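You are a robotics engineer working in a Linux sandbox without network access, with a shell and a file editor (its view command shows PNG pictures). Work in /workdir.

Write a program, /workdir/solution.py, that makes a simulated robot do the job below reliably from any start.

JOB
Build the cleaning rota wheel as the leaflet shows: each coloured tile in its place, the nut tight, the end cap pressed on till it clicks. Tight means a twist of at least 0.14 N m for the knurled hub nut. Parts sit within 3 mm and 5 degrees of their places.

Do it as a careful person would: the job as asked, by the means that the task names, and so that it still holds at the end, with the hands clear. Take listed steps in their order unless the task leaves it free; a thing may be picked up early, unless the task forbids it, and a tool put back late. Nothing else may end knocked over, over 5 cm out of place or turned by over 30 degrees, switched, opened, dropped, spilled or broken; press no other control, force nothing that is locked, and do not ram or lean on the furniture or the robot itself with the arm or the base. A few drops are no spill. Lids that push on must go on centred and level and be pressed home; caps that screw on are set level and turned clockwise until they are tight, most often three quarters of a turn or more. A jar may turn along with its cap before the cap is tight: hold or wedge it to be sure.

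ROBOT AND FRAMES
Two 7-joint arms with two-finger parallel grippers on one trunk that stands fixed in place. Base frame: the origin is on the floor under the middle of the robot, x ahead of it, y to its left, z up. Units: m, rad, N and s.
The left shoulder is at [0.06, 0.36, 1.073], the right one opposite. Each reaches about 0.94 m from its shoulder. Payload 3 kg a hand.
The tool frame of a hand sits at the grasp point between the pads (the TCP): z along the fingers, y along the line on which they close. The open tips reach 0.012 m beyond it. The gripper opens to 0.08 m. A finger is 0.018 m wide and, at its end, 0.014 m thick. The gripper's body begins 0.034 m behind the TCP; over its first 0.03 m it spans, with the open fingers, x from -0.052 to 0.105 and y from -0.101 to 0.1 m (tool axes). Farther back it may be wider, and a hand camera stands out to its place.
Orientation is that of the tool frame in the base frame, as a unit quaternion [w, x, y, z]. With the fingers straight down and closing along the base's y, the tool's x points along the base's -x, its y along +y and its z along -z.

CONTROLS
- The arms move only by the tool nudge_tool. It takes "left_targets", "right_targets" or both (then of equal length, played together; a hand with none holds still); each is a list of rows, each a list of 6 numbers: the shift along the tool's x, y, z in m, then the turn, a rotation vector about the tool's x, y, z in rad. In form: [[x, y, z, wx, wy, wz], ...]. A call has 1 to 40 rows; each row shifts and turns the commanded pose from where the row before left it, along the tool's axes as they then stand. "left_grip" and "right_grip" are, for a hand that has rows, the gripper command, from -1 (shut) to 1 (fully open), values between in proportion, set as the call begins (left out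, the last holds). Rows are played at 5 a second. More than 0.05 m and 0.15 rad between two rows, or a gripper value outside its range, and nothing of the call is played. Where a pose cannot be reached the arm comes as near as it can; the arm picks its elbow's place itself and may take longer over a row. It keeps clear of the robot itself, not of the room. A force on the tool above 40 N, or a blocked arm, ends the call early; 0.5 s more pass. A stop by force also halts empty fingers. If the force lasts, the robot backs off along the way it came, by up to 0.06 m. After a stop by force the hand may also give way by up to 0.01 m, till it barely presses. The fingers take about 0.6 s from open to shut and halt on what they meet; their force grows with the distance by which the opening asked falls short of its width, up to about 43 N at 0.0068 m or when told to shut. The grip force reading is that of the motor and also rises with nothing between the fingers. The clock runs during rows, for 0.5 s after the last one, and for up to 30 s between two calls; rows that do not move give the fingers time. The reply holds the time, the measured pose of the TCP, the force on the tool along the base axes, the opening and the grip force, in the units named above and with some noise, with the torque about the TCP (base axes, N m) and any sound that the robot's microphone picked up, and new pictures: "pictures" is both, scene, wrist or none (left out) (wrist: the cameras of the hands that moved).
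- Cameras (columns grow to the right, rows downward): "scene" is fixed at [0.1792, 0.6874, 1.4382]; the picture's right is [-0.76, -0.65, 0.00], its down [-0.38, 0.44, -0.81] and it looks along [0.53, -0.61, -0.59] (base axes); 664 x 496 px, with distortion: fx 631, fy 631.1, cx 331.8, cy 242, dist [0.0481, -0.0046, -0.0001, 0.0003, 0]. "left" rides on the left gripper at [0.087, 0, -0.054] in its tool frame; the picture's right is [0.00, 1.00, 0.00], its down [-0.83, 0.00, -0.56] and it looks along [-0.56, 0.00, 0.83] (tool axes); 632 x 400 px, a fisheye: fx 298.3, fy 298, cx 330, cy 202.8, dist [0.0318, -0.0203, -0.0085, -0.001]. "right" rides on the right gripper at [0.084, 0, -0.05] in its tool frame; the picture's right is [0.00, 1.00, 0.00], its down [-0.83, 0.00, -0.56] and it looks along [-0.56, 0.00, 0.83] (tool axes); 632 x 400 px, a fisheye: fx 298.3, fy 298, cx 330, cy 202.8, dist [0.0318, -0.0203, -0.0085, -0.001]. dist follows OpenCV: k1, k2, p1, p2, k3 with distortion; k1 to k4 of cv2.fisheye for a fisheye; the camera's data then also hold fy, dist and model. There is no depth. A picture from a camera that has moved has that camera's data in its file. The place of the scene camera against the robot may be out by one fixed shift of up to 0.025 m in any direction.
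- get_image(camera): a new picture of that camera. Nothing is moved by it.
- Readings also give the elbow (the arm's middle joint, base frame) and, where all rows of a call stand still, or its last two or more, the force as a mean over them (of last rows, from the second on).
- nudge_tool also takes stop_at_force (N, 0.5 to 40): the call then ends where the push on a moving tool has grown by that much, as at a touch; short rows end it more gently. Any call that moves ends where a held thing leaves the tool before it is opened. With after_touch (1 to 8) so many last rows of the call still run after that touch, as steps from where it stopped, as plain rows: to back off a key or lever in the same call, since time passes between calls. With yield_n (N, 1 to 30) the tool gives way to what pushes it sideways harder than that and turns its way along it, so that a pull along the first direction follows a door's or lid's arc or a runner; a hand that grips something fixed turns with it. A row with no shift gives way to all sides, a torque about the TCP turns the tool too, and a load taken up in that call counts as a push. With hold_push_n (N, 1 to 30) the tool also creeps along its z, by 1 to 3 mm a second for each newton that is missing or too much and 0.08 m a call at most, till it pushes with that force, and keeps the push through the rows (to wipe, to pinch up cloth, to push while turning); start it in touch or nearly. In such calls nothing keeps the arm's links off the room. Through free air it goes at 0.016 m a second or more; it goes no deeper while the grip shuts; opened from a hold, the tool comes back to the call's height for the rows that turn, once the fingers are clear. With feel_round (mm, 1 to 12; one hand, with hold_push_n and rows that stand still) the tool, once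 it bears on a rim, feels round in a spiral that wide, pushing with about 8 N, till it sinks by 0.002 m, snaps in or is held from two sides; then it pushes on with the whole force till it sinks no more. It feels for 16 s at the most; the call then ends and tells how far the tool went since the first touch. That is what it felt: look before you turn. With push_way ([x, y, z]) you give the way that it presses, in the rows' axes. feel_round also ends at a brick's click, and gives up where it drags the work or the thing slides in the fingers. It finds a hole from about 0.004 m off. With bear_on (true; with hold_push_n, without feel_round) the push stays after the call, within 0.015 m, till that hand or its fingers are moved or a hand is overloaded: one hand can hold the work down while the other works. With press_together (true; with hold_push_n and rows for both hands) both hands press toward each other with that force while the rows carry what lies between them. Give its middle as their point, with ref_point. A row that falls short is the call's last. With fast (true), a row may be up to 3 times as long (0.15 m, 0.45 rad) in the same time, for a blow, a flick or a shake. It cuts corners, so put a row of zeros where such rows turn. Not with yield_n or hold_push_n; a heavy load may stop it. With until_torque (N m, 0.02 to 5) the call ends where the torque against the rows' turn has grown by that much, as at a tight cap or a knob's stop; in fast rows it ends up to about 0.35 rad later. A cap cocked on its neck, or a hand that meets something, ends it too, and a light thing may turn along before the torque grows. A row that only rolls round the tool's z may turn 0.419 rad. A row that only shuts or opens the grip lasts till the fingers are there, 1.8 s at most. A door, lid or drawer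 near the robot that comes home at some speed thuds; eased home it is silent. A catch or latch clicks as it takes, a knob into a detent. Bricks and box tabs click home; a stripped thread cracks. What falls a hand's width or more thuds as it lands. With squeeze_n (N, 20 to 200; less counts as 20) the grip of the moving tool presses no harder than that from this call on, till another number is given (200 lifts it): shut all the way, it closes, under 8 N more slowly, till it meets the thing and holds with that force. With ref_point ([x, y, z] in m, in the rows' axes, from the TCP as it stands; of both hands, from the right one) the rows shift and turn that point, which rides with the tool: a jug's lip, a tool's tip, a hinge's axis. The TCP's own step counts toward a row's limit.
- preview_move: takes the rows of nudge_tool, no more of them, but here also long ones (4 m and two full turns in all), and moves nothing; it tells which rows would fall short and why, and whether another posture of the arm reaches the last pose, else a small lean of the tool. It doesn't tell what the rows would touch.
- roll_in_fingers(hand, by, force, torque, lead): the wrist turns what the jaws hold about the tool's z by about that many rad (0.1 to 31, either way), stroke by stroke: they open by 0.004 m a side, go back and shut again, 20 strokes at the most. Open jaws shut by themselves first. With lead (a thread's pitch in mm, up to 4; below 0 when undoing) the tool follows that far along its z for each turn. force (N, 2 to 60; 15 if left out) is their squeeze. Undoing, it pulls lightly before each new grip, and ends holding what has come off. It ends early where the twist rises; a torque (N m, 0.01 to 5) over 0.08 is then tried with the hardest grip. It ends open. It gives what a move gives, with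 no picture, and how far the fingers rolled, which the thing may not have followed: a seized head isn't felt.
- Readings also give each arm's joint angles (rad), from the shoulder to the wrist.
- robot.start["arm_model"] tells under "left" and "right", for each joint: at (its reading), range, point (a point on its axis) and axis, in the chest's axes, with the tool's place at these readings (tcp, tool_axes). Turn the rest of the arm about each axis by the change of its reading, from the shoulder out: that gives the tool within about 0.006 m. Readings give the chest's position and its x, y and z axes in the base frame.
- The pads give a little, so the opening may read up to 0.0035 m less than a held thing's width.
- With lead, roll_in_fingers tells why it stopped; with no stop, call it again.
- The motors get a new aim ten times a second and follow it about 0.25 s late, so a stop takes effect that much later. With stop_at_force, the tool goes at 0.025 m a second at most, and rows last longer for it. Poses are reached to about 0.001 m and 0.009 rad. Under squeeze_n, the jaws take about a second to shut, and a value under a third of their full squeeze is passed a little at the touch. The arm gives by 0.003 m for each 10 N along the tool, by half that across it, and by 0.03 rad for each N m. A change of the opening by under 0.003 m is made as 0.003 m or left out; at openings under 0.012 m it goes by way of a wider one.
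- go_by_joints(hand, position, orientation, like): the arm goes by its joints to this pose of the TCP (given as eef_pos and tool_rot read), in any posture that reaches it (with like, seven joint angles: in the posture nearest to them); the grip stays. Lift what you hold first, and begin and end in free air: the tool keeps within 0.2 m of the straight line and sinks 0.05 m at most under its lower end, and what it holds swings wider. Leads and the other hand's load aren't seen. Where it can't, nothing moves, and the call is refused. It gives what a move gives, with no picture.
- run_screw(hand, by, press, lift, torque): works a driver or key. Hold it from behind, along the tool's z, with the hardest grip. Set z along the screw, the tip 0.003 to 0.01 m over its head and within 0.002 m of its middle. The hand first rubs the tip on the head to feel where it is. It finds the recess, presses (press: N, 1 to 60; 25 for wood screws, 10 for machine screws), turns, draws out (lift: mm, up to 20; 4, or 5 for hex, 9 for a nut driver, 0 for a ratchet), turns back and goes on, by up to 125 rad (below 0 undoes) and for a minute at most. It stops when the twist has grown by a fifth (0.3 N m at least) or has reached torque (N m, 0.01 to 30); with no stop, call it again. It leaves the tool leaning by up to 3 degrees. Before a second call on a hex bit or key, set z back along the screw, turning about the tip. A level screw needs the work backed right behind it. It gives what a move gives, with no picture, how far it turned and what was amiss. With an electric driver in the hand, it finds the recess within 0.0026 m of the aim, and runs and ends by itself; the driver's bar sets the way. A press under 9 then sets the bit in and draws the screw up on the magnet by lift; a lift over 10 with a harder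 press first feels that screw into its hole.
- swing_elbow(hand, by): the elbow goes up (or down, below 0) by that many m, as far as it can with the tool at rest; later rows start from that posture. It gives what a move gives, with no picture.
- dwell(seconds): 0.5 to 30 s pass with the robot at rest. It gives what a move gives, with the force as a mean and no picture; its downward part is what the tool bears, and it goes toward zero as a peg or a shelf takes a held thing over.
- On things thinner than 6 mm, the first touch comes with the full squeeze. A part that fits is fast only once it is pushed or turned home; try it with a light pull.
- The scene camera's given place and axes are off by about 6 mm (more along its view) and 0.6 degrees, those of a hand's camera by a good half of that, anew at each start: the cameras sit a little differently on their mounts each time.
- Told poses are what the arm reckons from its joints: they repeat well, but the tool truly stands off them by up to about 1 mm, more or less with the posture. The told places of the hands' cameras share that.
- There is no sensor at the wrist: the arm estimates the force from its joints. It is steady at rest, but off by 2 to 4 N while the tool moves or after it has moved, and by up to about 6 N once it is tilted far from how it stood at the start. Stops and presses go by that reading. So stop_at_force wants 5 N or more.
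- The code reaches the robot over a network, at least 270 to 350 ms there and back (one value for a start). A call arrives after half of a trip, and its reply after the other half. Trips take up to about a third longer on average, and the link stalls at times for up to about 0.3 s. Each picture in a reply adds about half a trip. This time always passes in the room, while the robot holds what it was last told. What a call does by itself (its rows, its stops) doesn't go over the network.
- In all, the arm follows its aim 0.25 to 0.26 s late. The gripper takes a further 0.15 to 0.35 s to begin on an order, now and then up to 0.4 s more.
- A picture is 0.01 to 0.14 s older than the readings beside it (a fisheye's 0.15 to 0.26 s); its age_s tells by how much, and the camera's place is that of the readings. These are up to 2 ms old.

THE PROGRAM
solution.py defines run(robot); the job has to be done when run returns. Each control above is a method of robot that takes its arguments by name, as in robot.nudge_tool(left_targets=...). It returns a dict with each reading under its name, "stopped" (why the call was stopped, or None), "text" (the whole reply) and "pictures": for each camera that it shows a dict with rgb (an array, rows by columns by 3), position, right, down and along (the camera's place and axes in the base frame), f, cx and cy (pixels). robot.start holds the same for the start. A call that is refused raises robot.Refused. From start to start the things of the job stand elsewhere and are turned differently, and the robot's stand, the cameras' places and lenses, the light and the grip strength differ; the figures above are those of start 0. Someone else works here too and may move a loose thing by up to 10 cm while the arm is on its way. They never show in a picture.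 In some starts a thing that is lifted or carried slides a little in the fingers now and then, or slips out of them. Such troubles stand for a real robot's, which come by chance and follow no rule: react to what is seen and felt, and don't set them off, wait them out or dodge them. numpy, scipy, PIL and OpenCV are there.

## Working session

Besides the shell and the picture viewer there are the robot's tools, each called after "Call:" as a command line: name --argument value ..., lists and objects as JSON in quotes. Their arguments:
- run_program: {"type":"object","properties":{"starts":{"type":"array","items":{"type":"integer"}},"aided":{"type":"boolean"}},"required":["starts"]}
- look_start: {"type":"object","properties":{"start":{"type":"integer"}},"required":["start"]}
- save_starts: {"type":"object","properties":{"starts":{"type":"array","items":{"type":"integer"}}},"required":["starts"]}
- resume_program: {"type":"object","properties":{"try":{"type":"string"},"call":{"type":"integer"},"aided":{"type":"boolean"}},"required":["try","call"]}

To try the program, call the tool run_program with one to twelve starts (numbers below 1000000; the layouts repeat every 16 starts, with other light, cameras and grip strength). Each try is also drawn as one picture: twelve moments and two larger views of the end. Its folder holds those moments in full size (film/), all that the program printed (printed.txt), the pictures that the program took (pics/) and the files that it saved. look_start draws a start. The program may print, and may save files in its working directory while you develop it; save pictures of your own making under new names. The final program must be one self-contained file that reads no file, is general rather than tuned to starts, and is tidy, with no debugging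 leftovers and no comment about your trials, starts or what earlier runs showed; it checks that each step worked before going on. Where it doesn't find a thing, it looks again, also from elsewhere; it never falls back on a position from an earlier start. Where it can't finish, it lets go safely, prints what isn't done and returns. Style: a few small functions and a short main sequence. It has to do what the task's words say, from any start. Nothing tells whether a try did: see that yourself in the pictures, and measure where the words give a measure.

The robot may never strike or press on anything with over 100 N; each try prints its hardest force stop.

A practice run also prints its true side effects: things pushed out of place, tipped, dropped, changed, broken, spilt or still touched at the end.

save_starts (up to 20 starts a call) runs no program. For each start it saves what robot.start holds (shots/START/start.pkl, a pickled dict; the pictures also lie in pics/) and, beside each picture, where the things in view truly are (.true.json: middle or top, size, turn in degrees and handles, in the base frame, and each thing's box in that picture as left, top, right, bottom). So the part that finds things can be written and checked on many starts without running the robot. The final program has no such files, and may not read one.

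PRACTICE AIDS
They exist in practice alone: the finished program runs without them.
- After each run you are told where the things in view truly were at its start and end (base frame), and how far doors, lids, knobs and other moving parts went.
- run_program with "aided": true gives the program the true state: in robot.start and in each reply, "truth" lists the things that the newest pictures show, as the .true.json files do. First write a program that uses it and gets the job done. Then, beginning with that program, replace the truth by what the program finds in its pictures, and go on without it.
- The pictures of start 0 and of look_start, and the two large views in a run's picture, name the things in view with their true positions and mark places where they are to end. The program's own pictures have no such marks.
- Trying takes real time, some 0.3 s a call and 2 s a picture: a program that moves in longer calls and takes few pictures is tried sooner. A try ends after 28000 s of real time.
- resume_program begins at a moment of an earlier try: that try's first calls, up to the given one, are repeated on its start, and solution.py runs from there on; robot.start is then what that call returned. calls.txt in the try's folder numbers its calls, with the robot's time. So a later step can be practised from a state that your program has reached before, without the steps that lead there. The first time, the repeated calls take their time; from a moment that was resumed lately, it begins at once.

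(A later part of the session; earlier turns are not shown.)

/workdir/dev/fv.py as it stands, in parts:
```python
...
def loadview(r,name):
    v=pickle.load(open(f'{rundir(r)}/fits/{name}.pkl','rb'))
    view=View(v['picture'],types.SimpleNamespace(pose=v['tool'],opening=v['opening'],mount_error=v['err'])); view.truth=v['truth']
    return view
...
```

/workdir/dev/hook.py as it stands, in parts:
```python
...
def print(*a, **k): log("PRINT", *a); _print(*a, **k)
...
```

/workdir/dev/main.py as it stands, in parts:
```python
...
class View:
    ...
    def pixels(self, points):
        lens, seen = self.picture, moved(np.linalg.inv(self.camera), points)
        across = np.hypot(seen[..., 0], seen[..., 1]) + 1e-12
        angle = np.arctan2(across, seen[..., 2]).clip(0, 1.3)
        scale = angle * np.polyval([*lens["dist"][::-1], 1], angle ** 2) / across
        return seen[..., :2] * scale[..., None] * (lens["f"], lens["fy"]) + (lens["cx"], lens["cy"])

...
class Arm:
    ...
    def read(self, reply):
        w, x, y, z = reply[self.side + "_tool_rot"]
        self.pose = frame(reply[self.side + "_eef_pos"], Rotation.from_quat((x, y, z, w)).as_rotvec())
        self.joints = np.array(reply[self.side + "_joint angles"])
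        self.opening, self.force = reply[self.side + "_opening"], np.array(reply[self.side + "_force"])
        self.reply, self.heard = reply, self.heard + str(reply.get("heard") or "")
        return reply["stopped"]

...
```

```bash
cd /workdir; c() { cut -c1-250 | sed 's/the force on the tool changed by as much as was asked.*/FORCE/'; }; awk '/> mount blue/{f=1} f{print}' runs/016_start6/log.txt | c | grep -v "share=0.[0-4]" | head -70; echo; echo; awk '/> mount hub nut/{f=1} f{print}' runs/016_start7/log.txt | c | grep -v "share=0.[0-3]"| head -70
```

```text
[47] > mount blue tile
[47] > best_plan blue tile
[47] < best_plan right take [ 0.68 -0.18  0.76] aim 262->390 lean 30 back 0.016 open 0.055 lift 0.04 seating True goal [ 0.82 -0.02] cost 2.3 q [ 0.77  0.69 -0.47  1.56 -0.17  1.21 -0.98] cpu 0.2
[48]   . go_by r 0  t=111.8 [0.6834, -0.1794, 0.9297] F [-1.2, 0.0, 1.8] op 0.0799 ('q', [0.74, 0.66, -0.426, 1.552, -0.208, 1.248, -0.976]) 
[49]   . nudge r 5  t=113.7 [0.6847, -0.1802, 0.8127] F [-2.5, 1.9, 2.3] op 0.0799  
[50]   . nudge r 1 {'right_grip': 0.38} t=115.0 [0.6844, -0.18, 0.8126] F [-2.1, 1.8, 2.3] op 0.0551  
[51]   fit#34 blue tile share=0.88 at [ 684.97 -193.42  740.19] h=172.2 tilt=0.0 change [-3.4  -2.27  0.22] r[-0.01  0.    0.36]
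[52]   . nudge r 2  t=117.4 [0.6869, -0.1772, 0.7846] F [-1.7, 1.2, 1.9] op 0.0551  
[53]   . nudge r 5 {'stop_at_force': 9} t=119.3 [0.6871, -0.1777, 0.7632] F [-1.7, 0.3, 2.2] op 0.0551  
[54]   . nudge r 1 {'right_grip': -1.0} t=121.3 [0.6869, -0.1778, 0.7631] F [-1.7, 0.0, 2.0] op 0.0429  
[55]   . nudge r 32  t=127.5 [0.7385, -0.0664, 0.8053] F [0.7, 0.0, 0.2] op 0.0292  stopped in row 28 (right hand): the held thing left the tool; the commanded pose is now the measured one
[55] > put_back
[56]   . nudge r 1 {'right_grip': 0.33} t=129.1 [0.7382, -0.0664, 0.8054] F [0.7, 0.5, 0.2] op 0.0529  
[57]   . nudge r 2  t=130.5 [0.7385, -0.0665, 0.85] F [0.5, 1.7, -0.3] op 0.0529  
[57] < put_back <class 'NoneType'> cpu 0.0
[57] PRINT the blue tile slipped out on its way; looking again
[57] > survey
[58]   . nudge r 4  t=132.2 [0.7388, -0.0668, 0.9296] F [1.1, 0.8, -0.4] op 0.0529  
[59]   . go_by r 0  t=136.9 [0.4001, -0.3601, 1.0396] F [0.4, 0.8, 2.1] op 0.0529 ('q', [0.017, -0.625, -0.016, 2.747, -0.014, 1.021, 0.016]) 
[60]   . go_by l 0  t=140.4 [0.703, 0.0398, 1.0081] F [1.4, 0.2, 1.2] op 0.0799 ('q', [0.41, 0.394, 0.059, 1.864, -0.728, 0.426, -2.082]) 
[61]   fit#35 base share=0.93 at [775.44  50.9  739.73] h=-0.1 tilt=0.1 change [-0.15  0.16  0.29] r[-0.08  0.03  0.04]
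[61]   fit#36 blue tile share=0.53 at [ 719.62 -102.2   740.04] h=-63.1 tilt=0.0 change [ 0.01 -0.43  0.04] r[0.   0.01 0.85]
[61]   fit#39 yellow tile share=1.00 at [593.17 329.53 740.02] h=177.8 tilt=0.0 change [1.   2.41 0.02] r[-0.02  0.01 -6.21]
[61]   fit#40 red tile share=0.96 at [763.45 264.61 740.03] h=-176.5 tilt=0.0 change [0.64 1.35 0.03] r[-0.03  0.   -0.5 ]
[61]   fit#44 green tile share=0.99 at [681.66 329.99 740.  ] h=171.8 tilt=0.1 change [-2.04  1.62  0.  ] r[-0.05  0.01  3.76]
[61]   fit#45 orange tile share=1.00 at [ 756.37 -195.64  739.99] h=-174.6 tilt=0.0 change [-0.53 -2.33 -0.01] r[-0.    0.01  1.36]
[61]   fit#46 spacer bush share=1.00 at [ 877.89 -125.85  739.95] h=0.0 tilt=0.0 change [ 3.89  0.15 -0.05] r[0.01 0.01 0.  ]
[61]   fit#47 room number wheel share=0.99 at [939.25 267.75 739.77] h=0.4 tilt=0.0 change [ 1.25  1.75 -0.23] r[0.01 0.03 0.37]
[61]   fit#48 week disc share=0.83 at [ 839.53 -232.72  739.89] h=0.0 tilt=0.0 change [ 1.53  1.28 -0.11] r[0.02 0.01 0.01]
[61]   fit#51 brass collar share=1.00 at [839.57 226.41 739.95] h=0.0 tilt=0.0 change [ 1.57  2.41 -0.05] r[-0.01  0.    0.  ]
[61]   fit#52 hub nut share=0.90 at [ 718.88 -335.18  739.97] h=0.0 tilt=0.0 change [-1.12 -5.18 -0.03] r[ 0.02 -0.    0.  ]
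[61]   fit#53 end cap share=0.81 at [ 598.68 -185.51  739.98] h=0.0 tilt=0.0 change [ 0.68  6.49 -0.02] r[-0. -0.  0.]
[62]   . go_by l 0  t=158.5 [0.4191, 0.5201, 1.0404] F [0.2, 0.9, -0.3] op 0.0799 ('q', [-0.37, -0.44, -0.047, 2.606, -0.023, 0.972, -0.398]) 
[63]   . go_by r 0  t=162.8 [0.7028, -0.2, 1.0081] F [-1.3, 0.4, 2.6] op 0.0529 ('q', [0.412, 0.246, -0.204, 2.142, -0.471, 0.182, -2.473]) 
[64]   fit#54 blue tile share=0.91 at [724.11 -92.34 740.18] h=-63.3 tilt=0.0 change [-1.49  5.3   0.18] r[-0.    0.04  0.69]
[64]   fit#56 purple tile share=0.53 at [ 573.05 -108.78  739.99] h=-76.3 tilt=0.0 change [-2.12  3.9  -0.01] r[-0.   -0.   -4.29]
[65]   . go_by r 0  t=172.5 [0.3999, -0.3597, 1.0402] F [2.2, 0.8, 0.6] op 0.0529 ('q', [0.023, -0.627, -0.023, 2.745, -0.012, 1.023, 0.012]) 
[66]   . go_by l 0  t=176.7 [0.7029, 0.2801, 1.0079] F [1.0, -0.1, 0.6] op 0.0799 ('q', [0.152, 0.206, -0.065, 2.213, -0.38, 0.122, -2.683]) 
[67]   fit#58 purple tile share=1.00 at [567.08 -94.46 739.96] h=162.0 tilt=0.0 change [-0.32 -8.14 -0.04] r[0.05 0.01 2.04]
[67] < survey {'blue': [724.0, -92.0], 'yellow': [593.0, 330.0], 'red': [763.0, 265.0], 'purple': [567.0, -94.0], 'green': [682.0, 330.0], 'orange': [756.0, -196.0], 'spacer': [878.0, -126.0], 'wheel': [939.0, 268.0], 'disc': [840.0, -233.0], 'collar
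[67] > mount blue tile
[67] > best_plan blue tile
[67] < best_plan None cpu 2.6
[67] > slide_base
[67] > plan_aside blue tile
[67] < plan_aside <class 'NoneType'> cpu 1.8
[67] PRINT the blue tile lies in the base's way; looking again
[67] > survey
[68]   . go_by l 0  t=187.1 [0.7031, 0.0401, 1.0079] F [0.4, 1.1, 0.8] op 0.0799 ('q', [0.429, 0.393, 0.035, 1.869, -0.723, 0.41, -2.079]) 
[69]   fit#59 base share=0.94 at [775.55  50.82 739.89] h=-0.1 tilt=0.1 change [ 0.11 -0.08  0.16] r[ 0.05 -0.01 -0.05]
[69]   fit#63 yellow tile share=1.00 at [593.23 329.59 740.03] h=177.7 tilt=0.0 change [2.93 2.21 0.03] r[-0.03  0.01 -6.26]
[69]   fit#64 red tile share=1.00 at [763.58 264.6  740.03] h=-176.4 tilt=0.0 change [0.52 1.37 0.03] r[-0.03 -0.   -0.39]
[69]   fit#66 purple tile share=0.98 at [568.47 -93.34 739.95] h=161.8 tilt=0.0 change [-9.04 -1.02 -0.05] r[-0.    0.01  9.76]
[69]   fit#67 green tile share=0.99 at [681.78 330.02 740.  ] h=171.8 tilt=0.0 change [-2.15  1.56  0.  ] r[-0.05  0.01  3.82]
[69]   fit#68 orange tile share=1.00 at [ 756.42 -195.86  739.99] h=-174.7 tilt=0.0 change [-0.57 -2.1  -0.01] r[-0.01  0.01  1.27]
[69]   fit#69 spacer bush share=1.00 at [ 878.1  -125.99  739.94] h=0.0 tilt=0.0 change [ 2.1   0.01 -0.06] r[0.01 0.01 0.  ]
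[69]   fit#70 room number wheel share=1.00 at [939.4  267.7  739.78] h=0.7 tilt=0.0 change [ 1.4   1.7  -0.22] r[-0.01  0.    0.73]
[69]   fit#71 week disc share=0.83 at [ 839.55 -232.99  739.88] h=0.0 tilt=0.0 change [ 1.55  1.01 -0.12] r[0.02 0.01 0.01]
[69]   fit#74 brass collar share=1.00 at [839.77 226.35 739.95] h=0.0 tilt=0.0 change [ 1.77  2.35 -0.05] r[-0.    0.01  0.  ]
[69]   fit#75 hub nut share=0.94 at [ 719.07 -335.55  739.98] h=0.0 tilt=0.0 change [-0.93 -5.55 -0.02] r[0.01 0.   0.  ]
[69]   fit#76 end cap share=0.50 at [ 599.75 -192.94  740.  ] h=-0.0 tilt=0.0 change [ 1.75  1.06 -0.  ] r[-0. -0. -0.]
[70]   . go_by l 0  t=207.5 [0.4201, 0.5195, 1.0403] F [-0.6, 1.0, 0.7] op 0.0799 ('q', [-0.353, -0.436, -0.063, 2.602, -0.028, 0.974, -0.391]) 
[71]   . go_by r 0  t=211.9 [0.7032, -0.2, 1.008] F [-0.8, 0.9, 0.5] op 0.0529 ('q', [0.394, 0.246, -0.187, 2.142, -0.489, 0.182, -2.459]) 
[72]   fit#77 blue tile share=0.88 at [724.   -92.31 740.17] h=-63.0 tilt=0.0 change [-1.57  5.21  0.17] r[-0.    0.04  0.97]
[72]   fit#80 end cap share=0.56 at [ 602.19 -184.48  739.96] h=0.0 tilt=0.0 change [ 2.19  1.52 -0.04] r[-0.    0.01  0.  ]
[73]   . go_by r 0  t=220.6 [0.3996, -0.3599, 1.0398] F [0.9, -1.8, -0.4] op 0.0529 ('q', [0.021, -0.63, -0.021, 2.751, -0.014, 1.016, 0.01]) 
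[74]   . go_by l 0  t=224.9 [0.704, 0.2795, 1.0086] F [0.9, 0.2, 1.4] op 0.0799 ('q', [0.138, 0.208, -0.049, 2.208, -0.379, 0.127, -2.684]) 
[75]   fit#82 end cap share=1.00 at [ 596.84 -187.55  739.91] h=0.0 tilt=0.0 change [ 2.84 10.45 -0.09] r[-0. -0.  0.]
[75] < survey {'blue': [724.0, -92.0], 'yellow': [593.0, 330.0], 'red': [764.0, 265.0], 'purple': [568.0, -93.0], 'green': [682.0, 330.0], 'orange': [756.0, -196.0], 'spacer': [878.0, -126.0], 'wheel': [939.0, 268.0], 'disc': [840.0, -233.0], 'collar
[75] > mount blue tile


[333] > mount hub nut
[333] > best_plan hub nut
[333] < best_plan right take [ 0.74 -0.33  0.76] aim 60->66 lean 40 back 0.004 open 0.048 lift 0.04 seating True goal [0.72 0.04] cost 0.5 q [ 0.03  0.53 -0.09  1.84  1.11  0.74  1.21] cpu 0.2
[334]   . nudge l 3  t=789.4 [0.721, 0.0479, 0.9304] F [1.4, 1.0, -0.3] op 0.0356  
[335]   . go_by l 0  t=793.3 [0.4196, 0.5208, 1.0401] F [1.2, 2.2, 0.6] op 0.0356 ('q', [-0.37, -0.435, -0.049, 2.602, -0.024, 0.974, -0.4]) 
[336]   . go_by r 0  t=796.1 [0.7439, -0.3325, 0.9301] F [-1.0, -1.3, -0.5] op 0.0636 ('q', [0.045, 0.496, -0.112, 1.841, 1.077, 0.773, 1.253]) 
[337]   . nudge r 5  t=798.0 [0.743, -0.3317, 0.8072] F [-1.0, 1.3, -0.2] op 0.0636  
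[338]   . nudge r 1 {'right_grip': 0.195} t=799.4 [0.7431, -0.3313, 0.8066] F [-1.0, 0.7, -0.3] op 0.0476  
[339]   fit#149 hub nut share=0.83 at [ 746.19 -329.34  740.05] h=-0.0 tilt=0.0 change [ 0.42 -1.22  0.07] r[-0. -0. -0.]
[340]   . nudge r 2  t=801.9 [0.7448, -0.3335, 0.7795] F [-1.0, 0.6, -0.9] op 0.0476  
[341]   . nudge r 5 {'stop_at_force': 9} t=803.8 [0.7433, -0.334, 0.7571] F [-2.1, -0.6, 0.1] op 0.0476  
[342]   . nudge r 1 {'right_grip': -1.0} t=805.8 [0.7433, -0.3341, 0.7572] F [-2.1, -0.5, 0.1] op 0.0308  
[343]   . nudge r 23  t=809.8 [0.6772, -0.0594, 0.8166] F [-1.5, 0.0, -1.2] op 0.0  stopped in row 15 (right hand): the held thing left the tool; the commanded pose is now the measured one
[343] > put_back
[344]   . nudge r 1 {'right_grip': 0.02} t=811.2 [0.6772, -0.0594, 0.8166] F [-1.8, -0.3, -1.3] op 0.0412  
[345]   . nudge r 2  t=812.5 [0.677, -0.0599, 0.8613] F [-1.6, -0.4, -1.5] op 0.0412  
[345] < put_back <class 'NoneType'> cpu 0.0
[345] PRINT the hub nut slipped out on its way; looking again
[345] > survey
[346]   . nudge r 3  t=814.0 [0.6767, -0.0602, 0.9305] F [-1.6, 0.0, -0.8] op 0.0412  
[347]   . go_by r 0  t=816.9 [0.3998, -0.3595, 1.0399] F [-0.6, 0.0, -0.6] op 0.0412 ('q', [0.026, -0.628, -0.026, 2.749, -0.016, 1.018, 0.016]) 
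[348]   . go_by l 0  t=820.3 [0.7034, 0.0393, 1.0081] F [1.4, 1.8, 0.2] op 0.0356 ('q', [0.421, 0.394, 0.047, 1.862, -0.721, 0.421, -2.084]) 
[349]   fit#150 base share=1.00 at [723.2   44.91 739.  ] h=7.9 tilt=0.1 change [-0.34  0.12 -0.9 ] r[-0.   -0.02  0.01]
[349]   fit#151 hub nut share=0.42 at [ 690.71 -103.85  740.  ] h=0.0 tilt=0.0 change [-1.29  0.15 -0.  ] r[0. 0. 0.]
[349]   fit#153 hub nut share=0.43 at [501.95  -8.64 740.01] h=0.0 tilt=0.0 change [-2.05 -2.64  0.01] r[ 0. -0.  0.]
[349]   fit#154 end cap share=1.00 at [ 642.64 -299.28  739.94] h=0.0 tilt=0.0 change [ 2.64  6.72 -0.06] r[-0. -0.  0.]
[350]   . go_by l 0  t=827.9 [0.42, 0.5202, 1.0401] F [1.2, 0.6, -1.0] op 0.0356 ('q', [-0.372, -0.433, -0.045, 2.599, -0.021, 0.977, -0.398]) 
[351]   . go_by r 0  t=832.4 [0.7032, -0.1997, 1.0079] F [-1.2, -0.7, -1.7] op 0.0412 ('q', [0.389, 0.246, -0.182, 2.142, -0.483, 0.18, -2.464]) 
[352]   fit#155 hub nut share=0.42 at [ 691.76 -106.52  739.99] h=0.0 tilt=0.0 change [-2.24  1.48 -0.01] r[-0. -0.  0.]
[353]   . go_by r 0  t=839.1 [0.4, -0.3599, 1.0398] F [-0.1, -0.7, -0.8] op 0.0412 ('q', [0.017, -0.627, -0.016, 2.747, -0.012, 1.021, 0.009]) 
[354]   . go_by l 0  t=843.3 [0.7035, 0.2798, 1.0085] F [0.1, 1.5, -0.7] op 0.0356 ('q', [0.124, 0.206, -0.035, 2.211, -0.37, 0.124, -2.697]) 
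[355]   fit#158 hub nut share=0.48 at [ 689.76 -104.46  739.97] h=0.0 tilt=0.0 change [-0.24  3.54 -0.03] r[0. 0. 0.]
[356]   . go_by l 0  t=847.4 [0.5729, 0.3797, 1.0085] F [3.2, -1.0, 0.5] op 0.0356 ('q', [0.229, -0.145, -0.278, 2.681, -0.007, -0.009, -3.194]) 
[358]   . go_by l 0  t=851.8 [0.8036, 0.3497, 1.0081] F [0.7, 0.6, -0.9] op 0.0356 ('q', [-0.04, 0.45, 0.052, 1.847, -0.093, 0.241, -3.063]) 
[359]   fit#163 hub nut share=0.46 at [ 689.06 -106.05  739.95] h=0.0 tilt=0.0 change [ 3.06  5.95 -0.05] r[0.   0.01 0.  ]
[360]   . go_by l 0  t=858.7 [0.4202, 0.52, 1.0399] F [0.5, 0.4, -1.0] op 0.0356 ('q', [-0.393, -0.433, -0.026, 2.601, -0.009, 0.974, -0.412]) 
[361]   . go_by r 0  t=863.6 [0.7727, -0.2494, 1.0082] F [-1.8, -0.4, -1.9] op 0.0412 ('q', [0.229, 0.393, -0.094, 1.934, -0.258, 0.218, -2.754]) 
[362]   fit#164 hub nut share=0.44 at [ 702.09 -105.23  739.98] h=0.0 tilt=0.0 change [ 2.09 -1.23 -0.02] r[-0. -0.  0.]
[363]   . go_by r 0  t=868.2 [0.5727, -0.3004, 1.0079] F [-1.7, -0.9, -0.1] op 0.0412 ('q', [0.031, -0.127, -0.01, 2.634, -0.632, 0.024, -2.496]) 
[364]   fit#167 hub nut share=0.67 at [ 693.39 -107.02  740.01] h=-0.0 tilt=0.0 change [1.39 2.98 0.01] r[ 0.   -0.01 -0.  ]
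[364]   fit#170 hub nut share=0.42 at [ 690.71 -103.85  740.  ] h=0.0 tilt=0.0 change [-1.29  0.15 -0.  ] r[0. 0. 0.]
[364]   fit#172 hub nut share=0.43 at [501.95  -8.64 740.01] h=0.0 tilt=0.0 change [-2.05 -2.64  0.01] r[ 0. -0.  0.]
[364]   fit#174 hub nut share=0.43 at [513.63  -0.56 758.58] h=0.0 tilt=0.4 change [-2.37  1.44  1.58] r[-0.04 -0.4   0.  ]
[364]   fit#175 hub nut share=0.48 at [514.23  64.7  759.41] h=-0.0 tilt=0.2 change [-1.77  0.7   2.41] r[ 0.1  -0.15 -0.  ]
[364]   fit#178 hub nut share=0.46 at [ 596.48 -411.35  810.56] h=-0.0 tilt=2.2 change [-3.52  2.65 -2.44] r[-1.76  1.25  0.01]
[364]   fit#182 hub nut share=0.43 at [ 563.92 -475.3   773.69] h=-0.0 tilt=1.5 change [ 3.92 -1.3   0.69] r[-0.93  1.2  -0.  ]
[364]   fit#185 hub nut share=0.45 at [ 600.53 -397.82  819.26] h=-0.0 tilt=2.0 change [-3.47  2.18 -1.74] r[-1.56  1.27  0.  ]
[364]   fit#186 hub nut share=0.42 at [ 691.76 -106.52  739.99] h=0.0 tilt=0.0 change [-2.24  1.48 -0.01] r[-0. -0.  0.]
[364]   fit#189 hub nut share=0.50 at [ 694.53 -108.72  758.17] h=0.0 tilt=2.5 change [-1.47  1.28  1.17] r[2.41 0.5  0.03]
[364]   fit#196 hub nut share=0.40 at [730.85  11.94 790.44] h=0.0 tilt=1.3 change [-1.15 -2.06  0.44] r[0.   1.31 0.01]
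[364]   fit#198 hub nut share=0.42 at [ 696.27 -112.08  769.28] h=-0.0 tilt=1.5 change [-1.73  3.92 -3.72] r[ 0.66  1.35 -0.01]
[364]   fit#204 hub nut share=0.48 at [ 689.76 -104.46  739.97] h=0.0 tilt=0.0 change [-0.24  3.54 -0.03] r[0. 0. 0.]
[364]   fit#207 hub nut share=0.50 at [690.84 -90.63 751.66] h=0.0 tilt=3.0 change [-1.16  1.37 -5.34] r[ 2.62  1.55 -0.03]
[364]   fit#208 hub nut share=0.52 at [617.29 -66.07 757.6 ] h=0.0 tilt=3.0 change [-0.71 -2.07  0.6 ] r[-1.91 -2.32 -0.01]
[364]   fit#213 hub nut share=0.52 at [630.97 -30.86 790.82] h=-0.0 tilt=1.9 change [ 0.97 -0.86  0.82] r[ 1.9  -0.35 -0.  ]
[364]   fit#215 hub nut share=0.50 at [623.97 -49.15 773.67] h=-0.0 tilt=1.3 change [-0.03 -1.15  0.67] r[ 0.23 -1.28 -0.  ]
[364]   fit#219 hub nut share=0.44 at [686.85 -92.42 758.86] h=0.0 tilt=2.9 change [-1.15 -0.42  1.86] r[-2.86 -0.33  0.  ]
[364]   fit#220 hub nut share=0.44 at [500.18 107.32 752.19] h=0.1 tilt=1.9 change [-5.82 -2.68 -4.81] r[ 0.22 -1.89  0.06]
[364]   fit#224 hub nut share=0.58 at [504.19 236.13 812.52] h=0.0 tilt=1.4 change [-1.81 -1.87 -0.48] r[ 0.06 -1.38  0.  ]
[364]   fit#225 hub nut share=0.42 at [679.7  -46.95 791.18] h=-0.0 tilt=1.3 change [-0.3  -0.95  1.18] r[-1.29  0.12 -0.03]
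[364]   fit#227 hub nut share=0.40 at [510.18 167.43 789.96] h=-0.0 tilt=1.1 change [ 2.18 -0.57 -0.04] r[-1.   -0.33 -0.02]
[364]   fit#230 hub nut share=0.40 at [506.31 140.71 775.52] h=-0.0 tilt=2.1 change [-1.69 -1.29  2.52] r[-1.73 -1.16 -0.05]
[364]   fit#234 hub nut share=0.46 at [ 689.06 -106.05  739.95] h=0.0 tilt=0.0 change [ 3.06  5.95 -0.05] r[0.   0.01 0.  ]
[364]   fit#235 hub nut share=0.40 at [694.36 -90.76 752.15] h=-0.0 tilt=1.1 change [ 0.36  1.24 -4.85] r[-0.07  1.09 -0.03]
[364]   fit#236 hub nut share=0.57 at [621.35 -65.86 755.24] h=0.0 tilt=2.8 change [ 3.35 -1.86 -1.76] r[-0.75 -2.74 -0.01]
[364]   fit#238 hub nut share=0.54 at [723.93 -14.65 812.92] h=-0.0 tilt=1.8 change [ 3.93  3.35 -0.08] r[-1.76 -0.01 -0.05]
[364]   fit#245 hub nut share=0.62 at [727.71  -6.72 820.23] h=0.1 tilt=4.6 change [ 3.71  1.28 -0.77] r[-3.17 -3.36 -0.04]
[364]   fit#247 hub nut share=0.44 at [ 702.09 -105.23  739.98] h=0.0 tilt=0.0 change [ 2.09 -1.23 -0.02] r[-0. -0.  0.]
[364]   fit#250 hub nut share=0.55 at [ 699.01 -112.21  762.89] h=0.0 tilt=3.8 change [-2.99 -0.21  5.89] r[3.83 0.2  0.01]
[364]   fit#253 hub nut share=0.45 at [ 714.33 -132.56  805.81] h=0.1 tilt=2.5 change [-3.67  1.44 -7.19] r[-0.16 -2.52  0.05]
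```

```bash
cd /workdir; c() { cut -c1-250 | sed 's/the force on the tool changed by as much as was asked.*/FORCE/'; }; for s in 3 8; do grep -B16 "did not slide" runs/016_start$s/log.txt | c; echo; done;  grep -B12 "base is not where" runs/016_start7/log.txt | c
```

```text
[323]   . nudge r 1 {'right_grip': 0.195} t=902.3 [0.6706, 0.051, 0.8302] F [-0.1, 0.1, -0.6] op 0.0478  
[324]   . nudge r 2  t=903.6 [0.6709, 0.0505, 0.8749] F [-0.1, -0.1, -0.9] op 0.0478  
[325]   fit#117 hub nut share=0.62 at [670.62  50.33 814.5 ] h=4.3 tilt=0.3 change [-0.39  0.34 -1.3 ] r[-0.23 -0.09 -0.01]
[325] < tighten <class 'numpy.bool'> cpu 0.4
[325] > slide_base
[326]   . nudge r 3  t=906.4 [0.6702, 0.051, 0.9303] F [-0.7, 0.3, 0.0] op 0.0478  
[327]   . go_by r 0  t=908.1 [0.6709, 0.0502, 0.9302] F [-0.9, 0.5, -0.7] op 0.0478 ('q', [0.597, 0.731, -0.009, 1.351, 0.003, 1.059, -0.785]) 
[328]   . nudge r 3  t=909.5 [0.6711, 0.0501, 0.8754] F [-0.7, 0.3, -0.3] op 0.0478  
[329]   . nudge r 1 {'right_grip': 0.15} t=911.1 [0.6709, 0.0501, 0.8753] F [-0.3, -0.1, -0.2] op 0.0449  
[330]   fit#118 base share=0.96 at [670.53  50.13 740.24] h=4.3 tilt=0.1 change [-0.48  0.2  -0.07] r[-0.02  0.01 -0.05]
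[331]   . nudge r 7 {'stop_at_force': 9} t=914.6 [0.6707, 0.0498, 0.8446] F [-0.1, 0.8, -0.1] op 0.0449  
[332]   . nudge r 1 {'right_grip': -1.0} t=916.3 [0.6707, 0.0498, 0.8448] F [-0.3, 0.8, 0.1] op 0.0071  
[333]   . nudge r 9 {'stop_at_force': 20} t=917.9 [0.6801, 0.0505, 0.8446] F [4.8, -1.1, 0.3] op 0.0071  stopped in row 4 (right hand): FORCE
[334]   . nudge r 1 {'right_grip': -0.25} t=919.5 [0.6786, 0.0505, 0.8449] F [0.3, -0.9, 0.5] op 0.0301  
[335]   . nudge r 2  t=920.8 [0.6781, 0.05, 0.8742] F [0.2, 0.0, 0.1] op 0.0301  
[336]   fit#119 base share=0.96 at [680.04  50.72 740.36] h=3.8 tilt=0.1 change [-0.04  0.22  0.12] r[-0.01  0.04 -0.43]
[336] PRINT the base did not slide as it should; looking again

[318]   . nudge r 1 {'right_grip': 0.2} t=880.8 [0.6667, 0.0508, 0.8277] F [-1.5, 0.9, 0.9] op 0.048  
[319]   . nudge r 2  t=882.0 [0.6664, 0.0508, 0.8722] F [0.1, 0.0, -0.7] op 0.048  
[320]   fit#112 hub nut share=0.69 at [666.45  51.58 814.39] h=-13.1 tilt=0.4 change [-0.29  0.5  -1.24] r[-0.36 -0.04  0.01]
[320] < tighten <class 'numpy.bool'> cpu 0.2
[320] > slide_base
[321]   . nudge r 3  t=884.8 [0.6663, 0.0508, 0.9296] F [1.1, 0.3, 0.4] op 0.048  
[322]   . go_by r 0  t=886.0 [0.6666, 0.0507, 0.93] F [-0.5, 0.6, 0.8] op 0.048 ('q', [0.581, 0.721, 0.019, 1.37, -0.016, 1.052, -0.775]) 
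[323]   . nudge r 3  t=887.6 [0.6664, 0.0525, 0.875] F [1.5, 0.5, 2.1] op 0.048  
[324]   . nudge r 1 {'right_grip': 0.15} t=889.2 [0.6666, 0.0512, 0.8749] F [-0.3, 0.4, 1.6] op 0.0452  
[325]   fit#113 base share=0.92 at [666.56  51.25 740.2 ] h=-13.1 tilt=0.1 change [0.07 0.3  0.06] r[-0.   -0.01 -0.01]
[326]   . nudge r 6 {'stop_at_force': 9} t=892.6 [0.6669, 0.0514, 0.8448] F [0.2, 0.3, 2.5] op 0.0452  
[327]   . nudge r 1 {'right_grip': -1.0} t=894.3 [0.667, 0.0514, 0.8452] F [0.6, 0.0, 2.2] op 0.0074  
[328]   . nudge r 18 {'stop_at_force': 20} t=899.8 [0.7525, 0.0524, 0.8434] F [-5.7, -0.6, 1.7] op 0.0074  
[329]   . nudge r 1 {'right_grip': -0.25} t=901.4 [0.7533, 0.0529, 0.8449] F [-1.4, -1.4, 0.0] op 0.0304  
[330]   . nudge r 2  t=902.8 [0.7534, 0.053, 0.8743] F [-0.2, -0.9, 1.1] op 0.0304  
[331]   fit#114 base share=0.20 at [753.66  51.55 739.18] h=-13.3 tilt=0.1 change [ 1.32 -0.56 -1.02] r[-0.01 -0.03 -0.23]
[331] PRINT the base did not slide as it should; looking again

[192]   . nudge l 3 {'stop_at_force': 10} t=437.5 [0.8021, 0.072, 0.7851] F [0.4, 0.8, -2.0] op 0.043  
[193]   . nudge l 5 {'stop_at_force': 6} t=439.5 [0.8017, 0.0717, 0.7792] F [0.0, 0.5, -2.1] op 0.043  stopped in row 5 (left hand): FORCE
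[194]   . nudge l 1  t=440.6 [0.8024, 0.0716, 0.7879] F [-0.5, 0.3, -1.9] op 0.043  
[195]   fit#85 orange tile share=0.92 at [804.85  55.49 765.73] h=7.4 tilt=0.6 change [ 0.42 -0.1   0.01] r[ 1.04  0.11 -0.08] held [ 2.8  -0.42 27.23]
[195]   fit#86 base share=0.53 at [723.02  44.56 740.09] h=7.8 tilt=0.3 change [-0.27 -0.06 -0.59] r[-0.    0.02  0.02]
[195] > put_back
[196]   . nudge l 2  t=443.1 [0.8014, 0.0715, 0.8065] F [0.0, 1.4, -3.1] op 0.043  
[197]   . nudge l 19  t=447.8 [0.6005, 0.2758, 0.7833] F [-0.3, 0.9, 0.2] op 0.043  
[198]   . nudge l 6 {'stop_at_force': 6} t=449.8 [0.6012, 0.2757, 0.7628] F [1.1, 1.7, 1.6] op 0.043  
[199]   . nudge l 1 {'left_grip': 0.33} t=451.3 [0.6005, 0.2755, 0.7618] F [0.5, 1.1, -0.7] op 0.053  
[200]   . nudge l 2  t=452.5 [0.5998, 0.2754, 0.807] F [-0.9, 2.7, -1.5] op 0.053  
[200] < put_back <class 'NoneType'> cpu 0.0
[200] PRINT the base is not where it was; looking again
--
[228]   . nudge l 1 {'stop_at_force': 10} t=538.8 [0.8025, 0.0722, 0.7845] F [0.0, 0.6, -0.9] op 0.043  
[229]   . nudge l 5 {'stop_at_force': 6} t=540.9 [0.802, 0.0717, 0.7797] F [-0.3, 0.9, -0.3] op 0.043  stopped in row 5 (left hand): FORCE
[230]   . nudge l 1  t=541.9 [0.8019, 0.0715, 0.787] F [-1.2, 0.9, -0.9] op 0.043  
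[231]   fit#111 orange tile share=0.92 at [804.62  54.89 765.21] h=7.8 tilt=0.6 change [ 0.43  0.65 -0.93] r[3.09 0.2  0.17] held [ 2.32 -0.42 27.58]
[231]   fit#112 base share=0.55 at [723.27  44.48 740.16] h=7.7 tilt=0.4 change [ 0.16  0.09 -0.12] r[-0.05 -0.02  0.01]
[231] > put_back
[232]   . nudge l 2  t=544.5 [0.803, 0.0725, 0.806] F [-0.7, 0.7, -2.4] op 0.043  
[233]   . nudge l 19  t=549.1 [0.6006, 0.276, 0.7827] F [-1.9, 1.9, -2.2] op 0.043  
[234]   . nudge l 5 {'stop_at_force': 6} t=551.3 [0.6008, 0.2755, 0.7632] F [-2.1, 0.4, 2.1] op 0.043  stopped in row 5 (left hand): FORCE
[235]   . nudge l 1 {'left_grip': 0.33} t=552.8 [0.6008, 0.2755, 0.7632] F [-2.0, 0.5, 1.1] op 0.053  
[236]   . nudge l 2  t=554.0 [0.6004, 0.2752, 0.8079] F [-0.4, 0.4, -2.4] op 0.053  
[236] < put_back <class 'NoneType'> cpu 0.0
[236] PRINT the base is not where it was; looking again
```

```bash
cd /workdir; cat > /tmp/a.py <<'E'
import sys; sys.argv=['x']
exec(open('/workdir/dev/fv.py').read().split("if __name__")[0])
def crop(r,n,P,w,S=3,half=60):
    v=loadview(r,n); p=v.pixels(np.array(P)).astype(int)
    print([t for t in v.truth if w in t['name']])
    im=cv2.copyMakeBorder(v.rgb.astype(np.uint8),100,100,100,100,0)
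    return cv2.resize(im[p[1]+100-half:p[1]+100+half,p[0]+100-half:p[0]+100+half],(360,360),interpolation=cv2.INTER_CUBIC)
a=[crop('16:6',n,(0.725,-0.094,0.758),'blue') for n in ('v0061','v0064','v0067')]
b=[crop('16:7',n,(0.691,-0.103,0.755),'nut',half=30) for n in ('v0349','v0352','v0364')]
cv2.imwrite('/tmp/v.png',np.vstack([np.hstack(a),np.hstack(b)])[...,::-1])
E
python3 /tmp/a.py; cp /tmp/v.png /tmp/v1.png; python3 dev/fv.py 16:7 86 112;  cp /tmp/v.png /tmp/v2.png;  python3 dev/fv.py 16:8 114
```

```text
[{'name': 'blue chore tile', 'centre': [0.725, -0.094, 0.758], 'size': [0.115, 0.044, 0.016], 'yaw': 25.0, 'tilt': 14, 'foot_top_z': [0.74, 0.777]}]
[{'name': 'blue chore tile', 'centre': [0.725, -0.094, 0.758], 'size': [0.115, 0.044, 0.016], 'yaw': 25.0, 'tilt': 14, 'foot_top_z': [0.74, 0.777]}]
[{'name': 'blue chore tile', 'centre': [0.725, -0.094, 0.758], 'size': [0.115, 0.044, 0.016], 'yaw': 25.0, 'tilt': 14, 'foot_top_z': [0.74, 0.777]}]
[{'name': 'knurled hub nut', 'centre': [0.691, -0.103, 0.755], 'size': [0.032, 0.032, 0.016], 'yaw': -113.0, 'tilt': 49, 'foot_top_z': [0.734, 0.775]}]
[{'name': 'knurled hub nut', 'centre': [0.691, -0.103, 0.755], 'size': [0.032, 0.032, 0.016], 'yaw': -113.0, 'tilt': 49, 'foot_top_z': [0.734, 0.775]}]
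[{'name': 'knurled hub nut', 'centre': [0.691, -0.103, 0.755], 'size': [0.032, 0.032, 0.016], 'yaw': -113.0, 'tilt': 49, 'foot_top_z': [0.734, 0.775]}]
86 base was 0.53 now 0.53 [723.02  44.56 740.09] tilt 0.3
112 base was 0.55 now 0.55 [723.27  44.48 740.16] tilt 0.4
114 base was 0.20 now 0.20 [753.66  51.55 739.18] tilt 0.1
```

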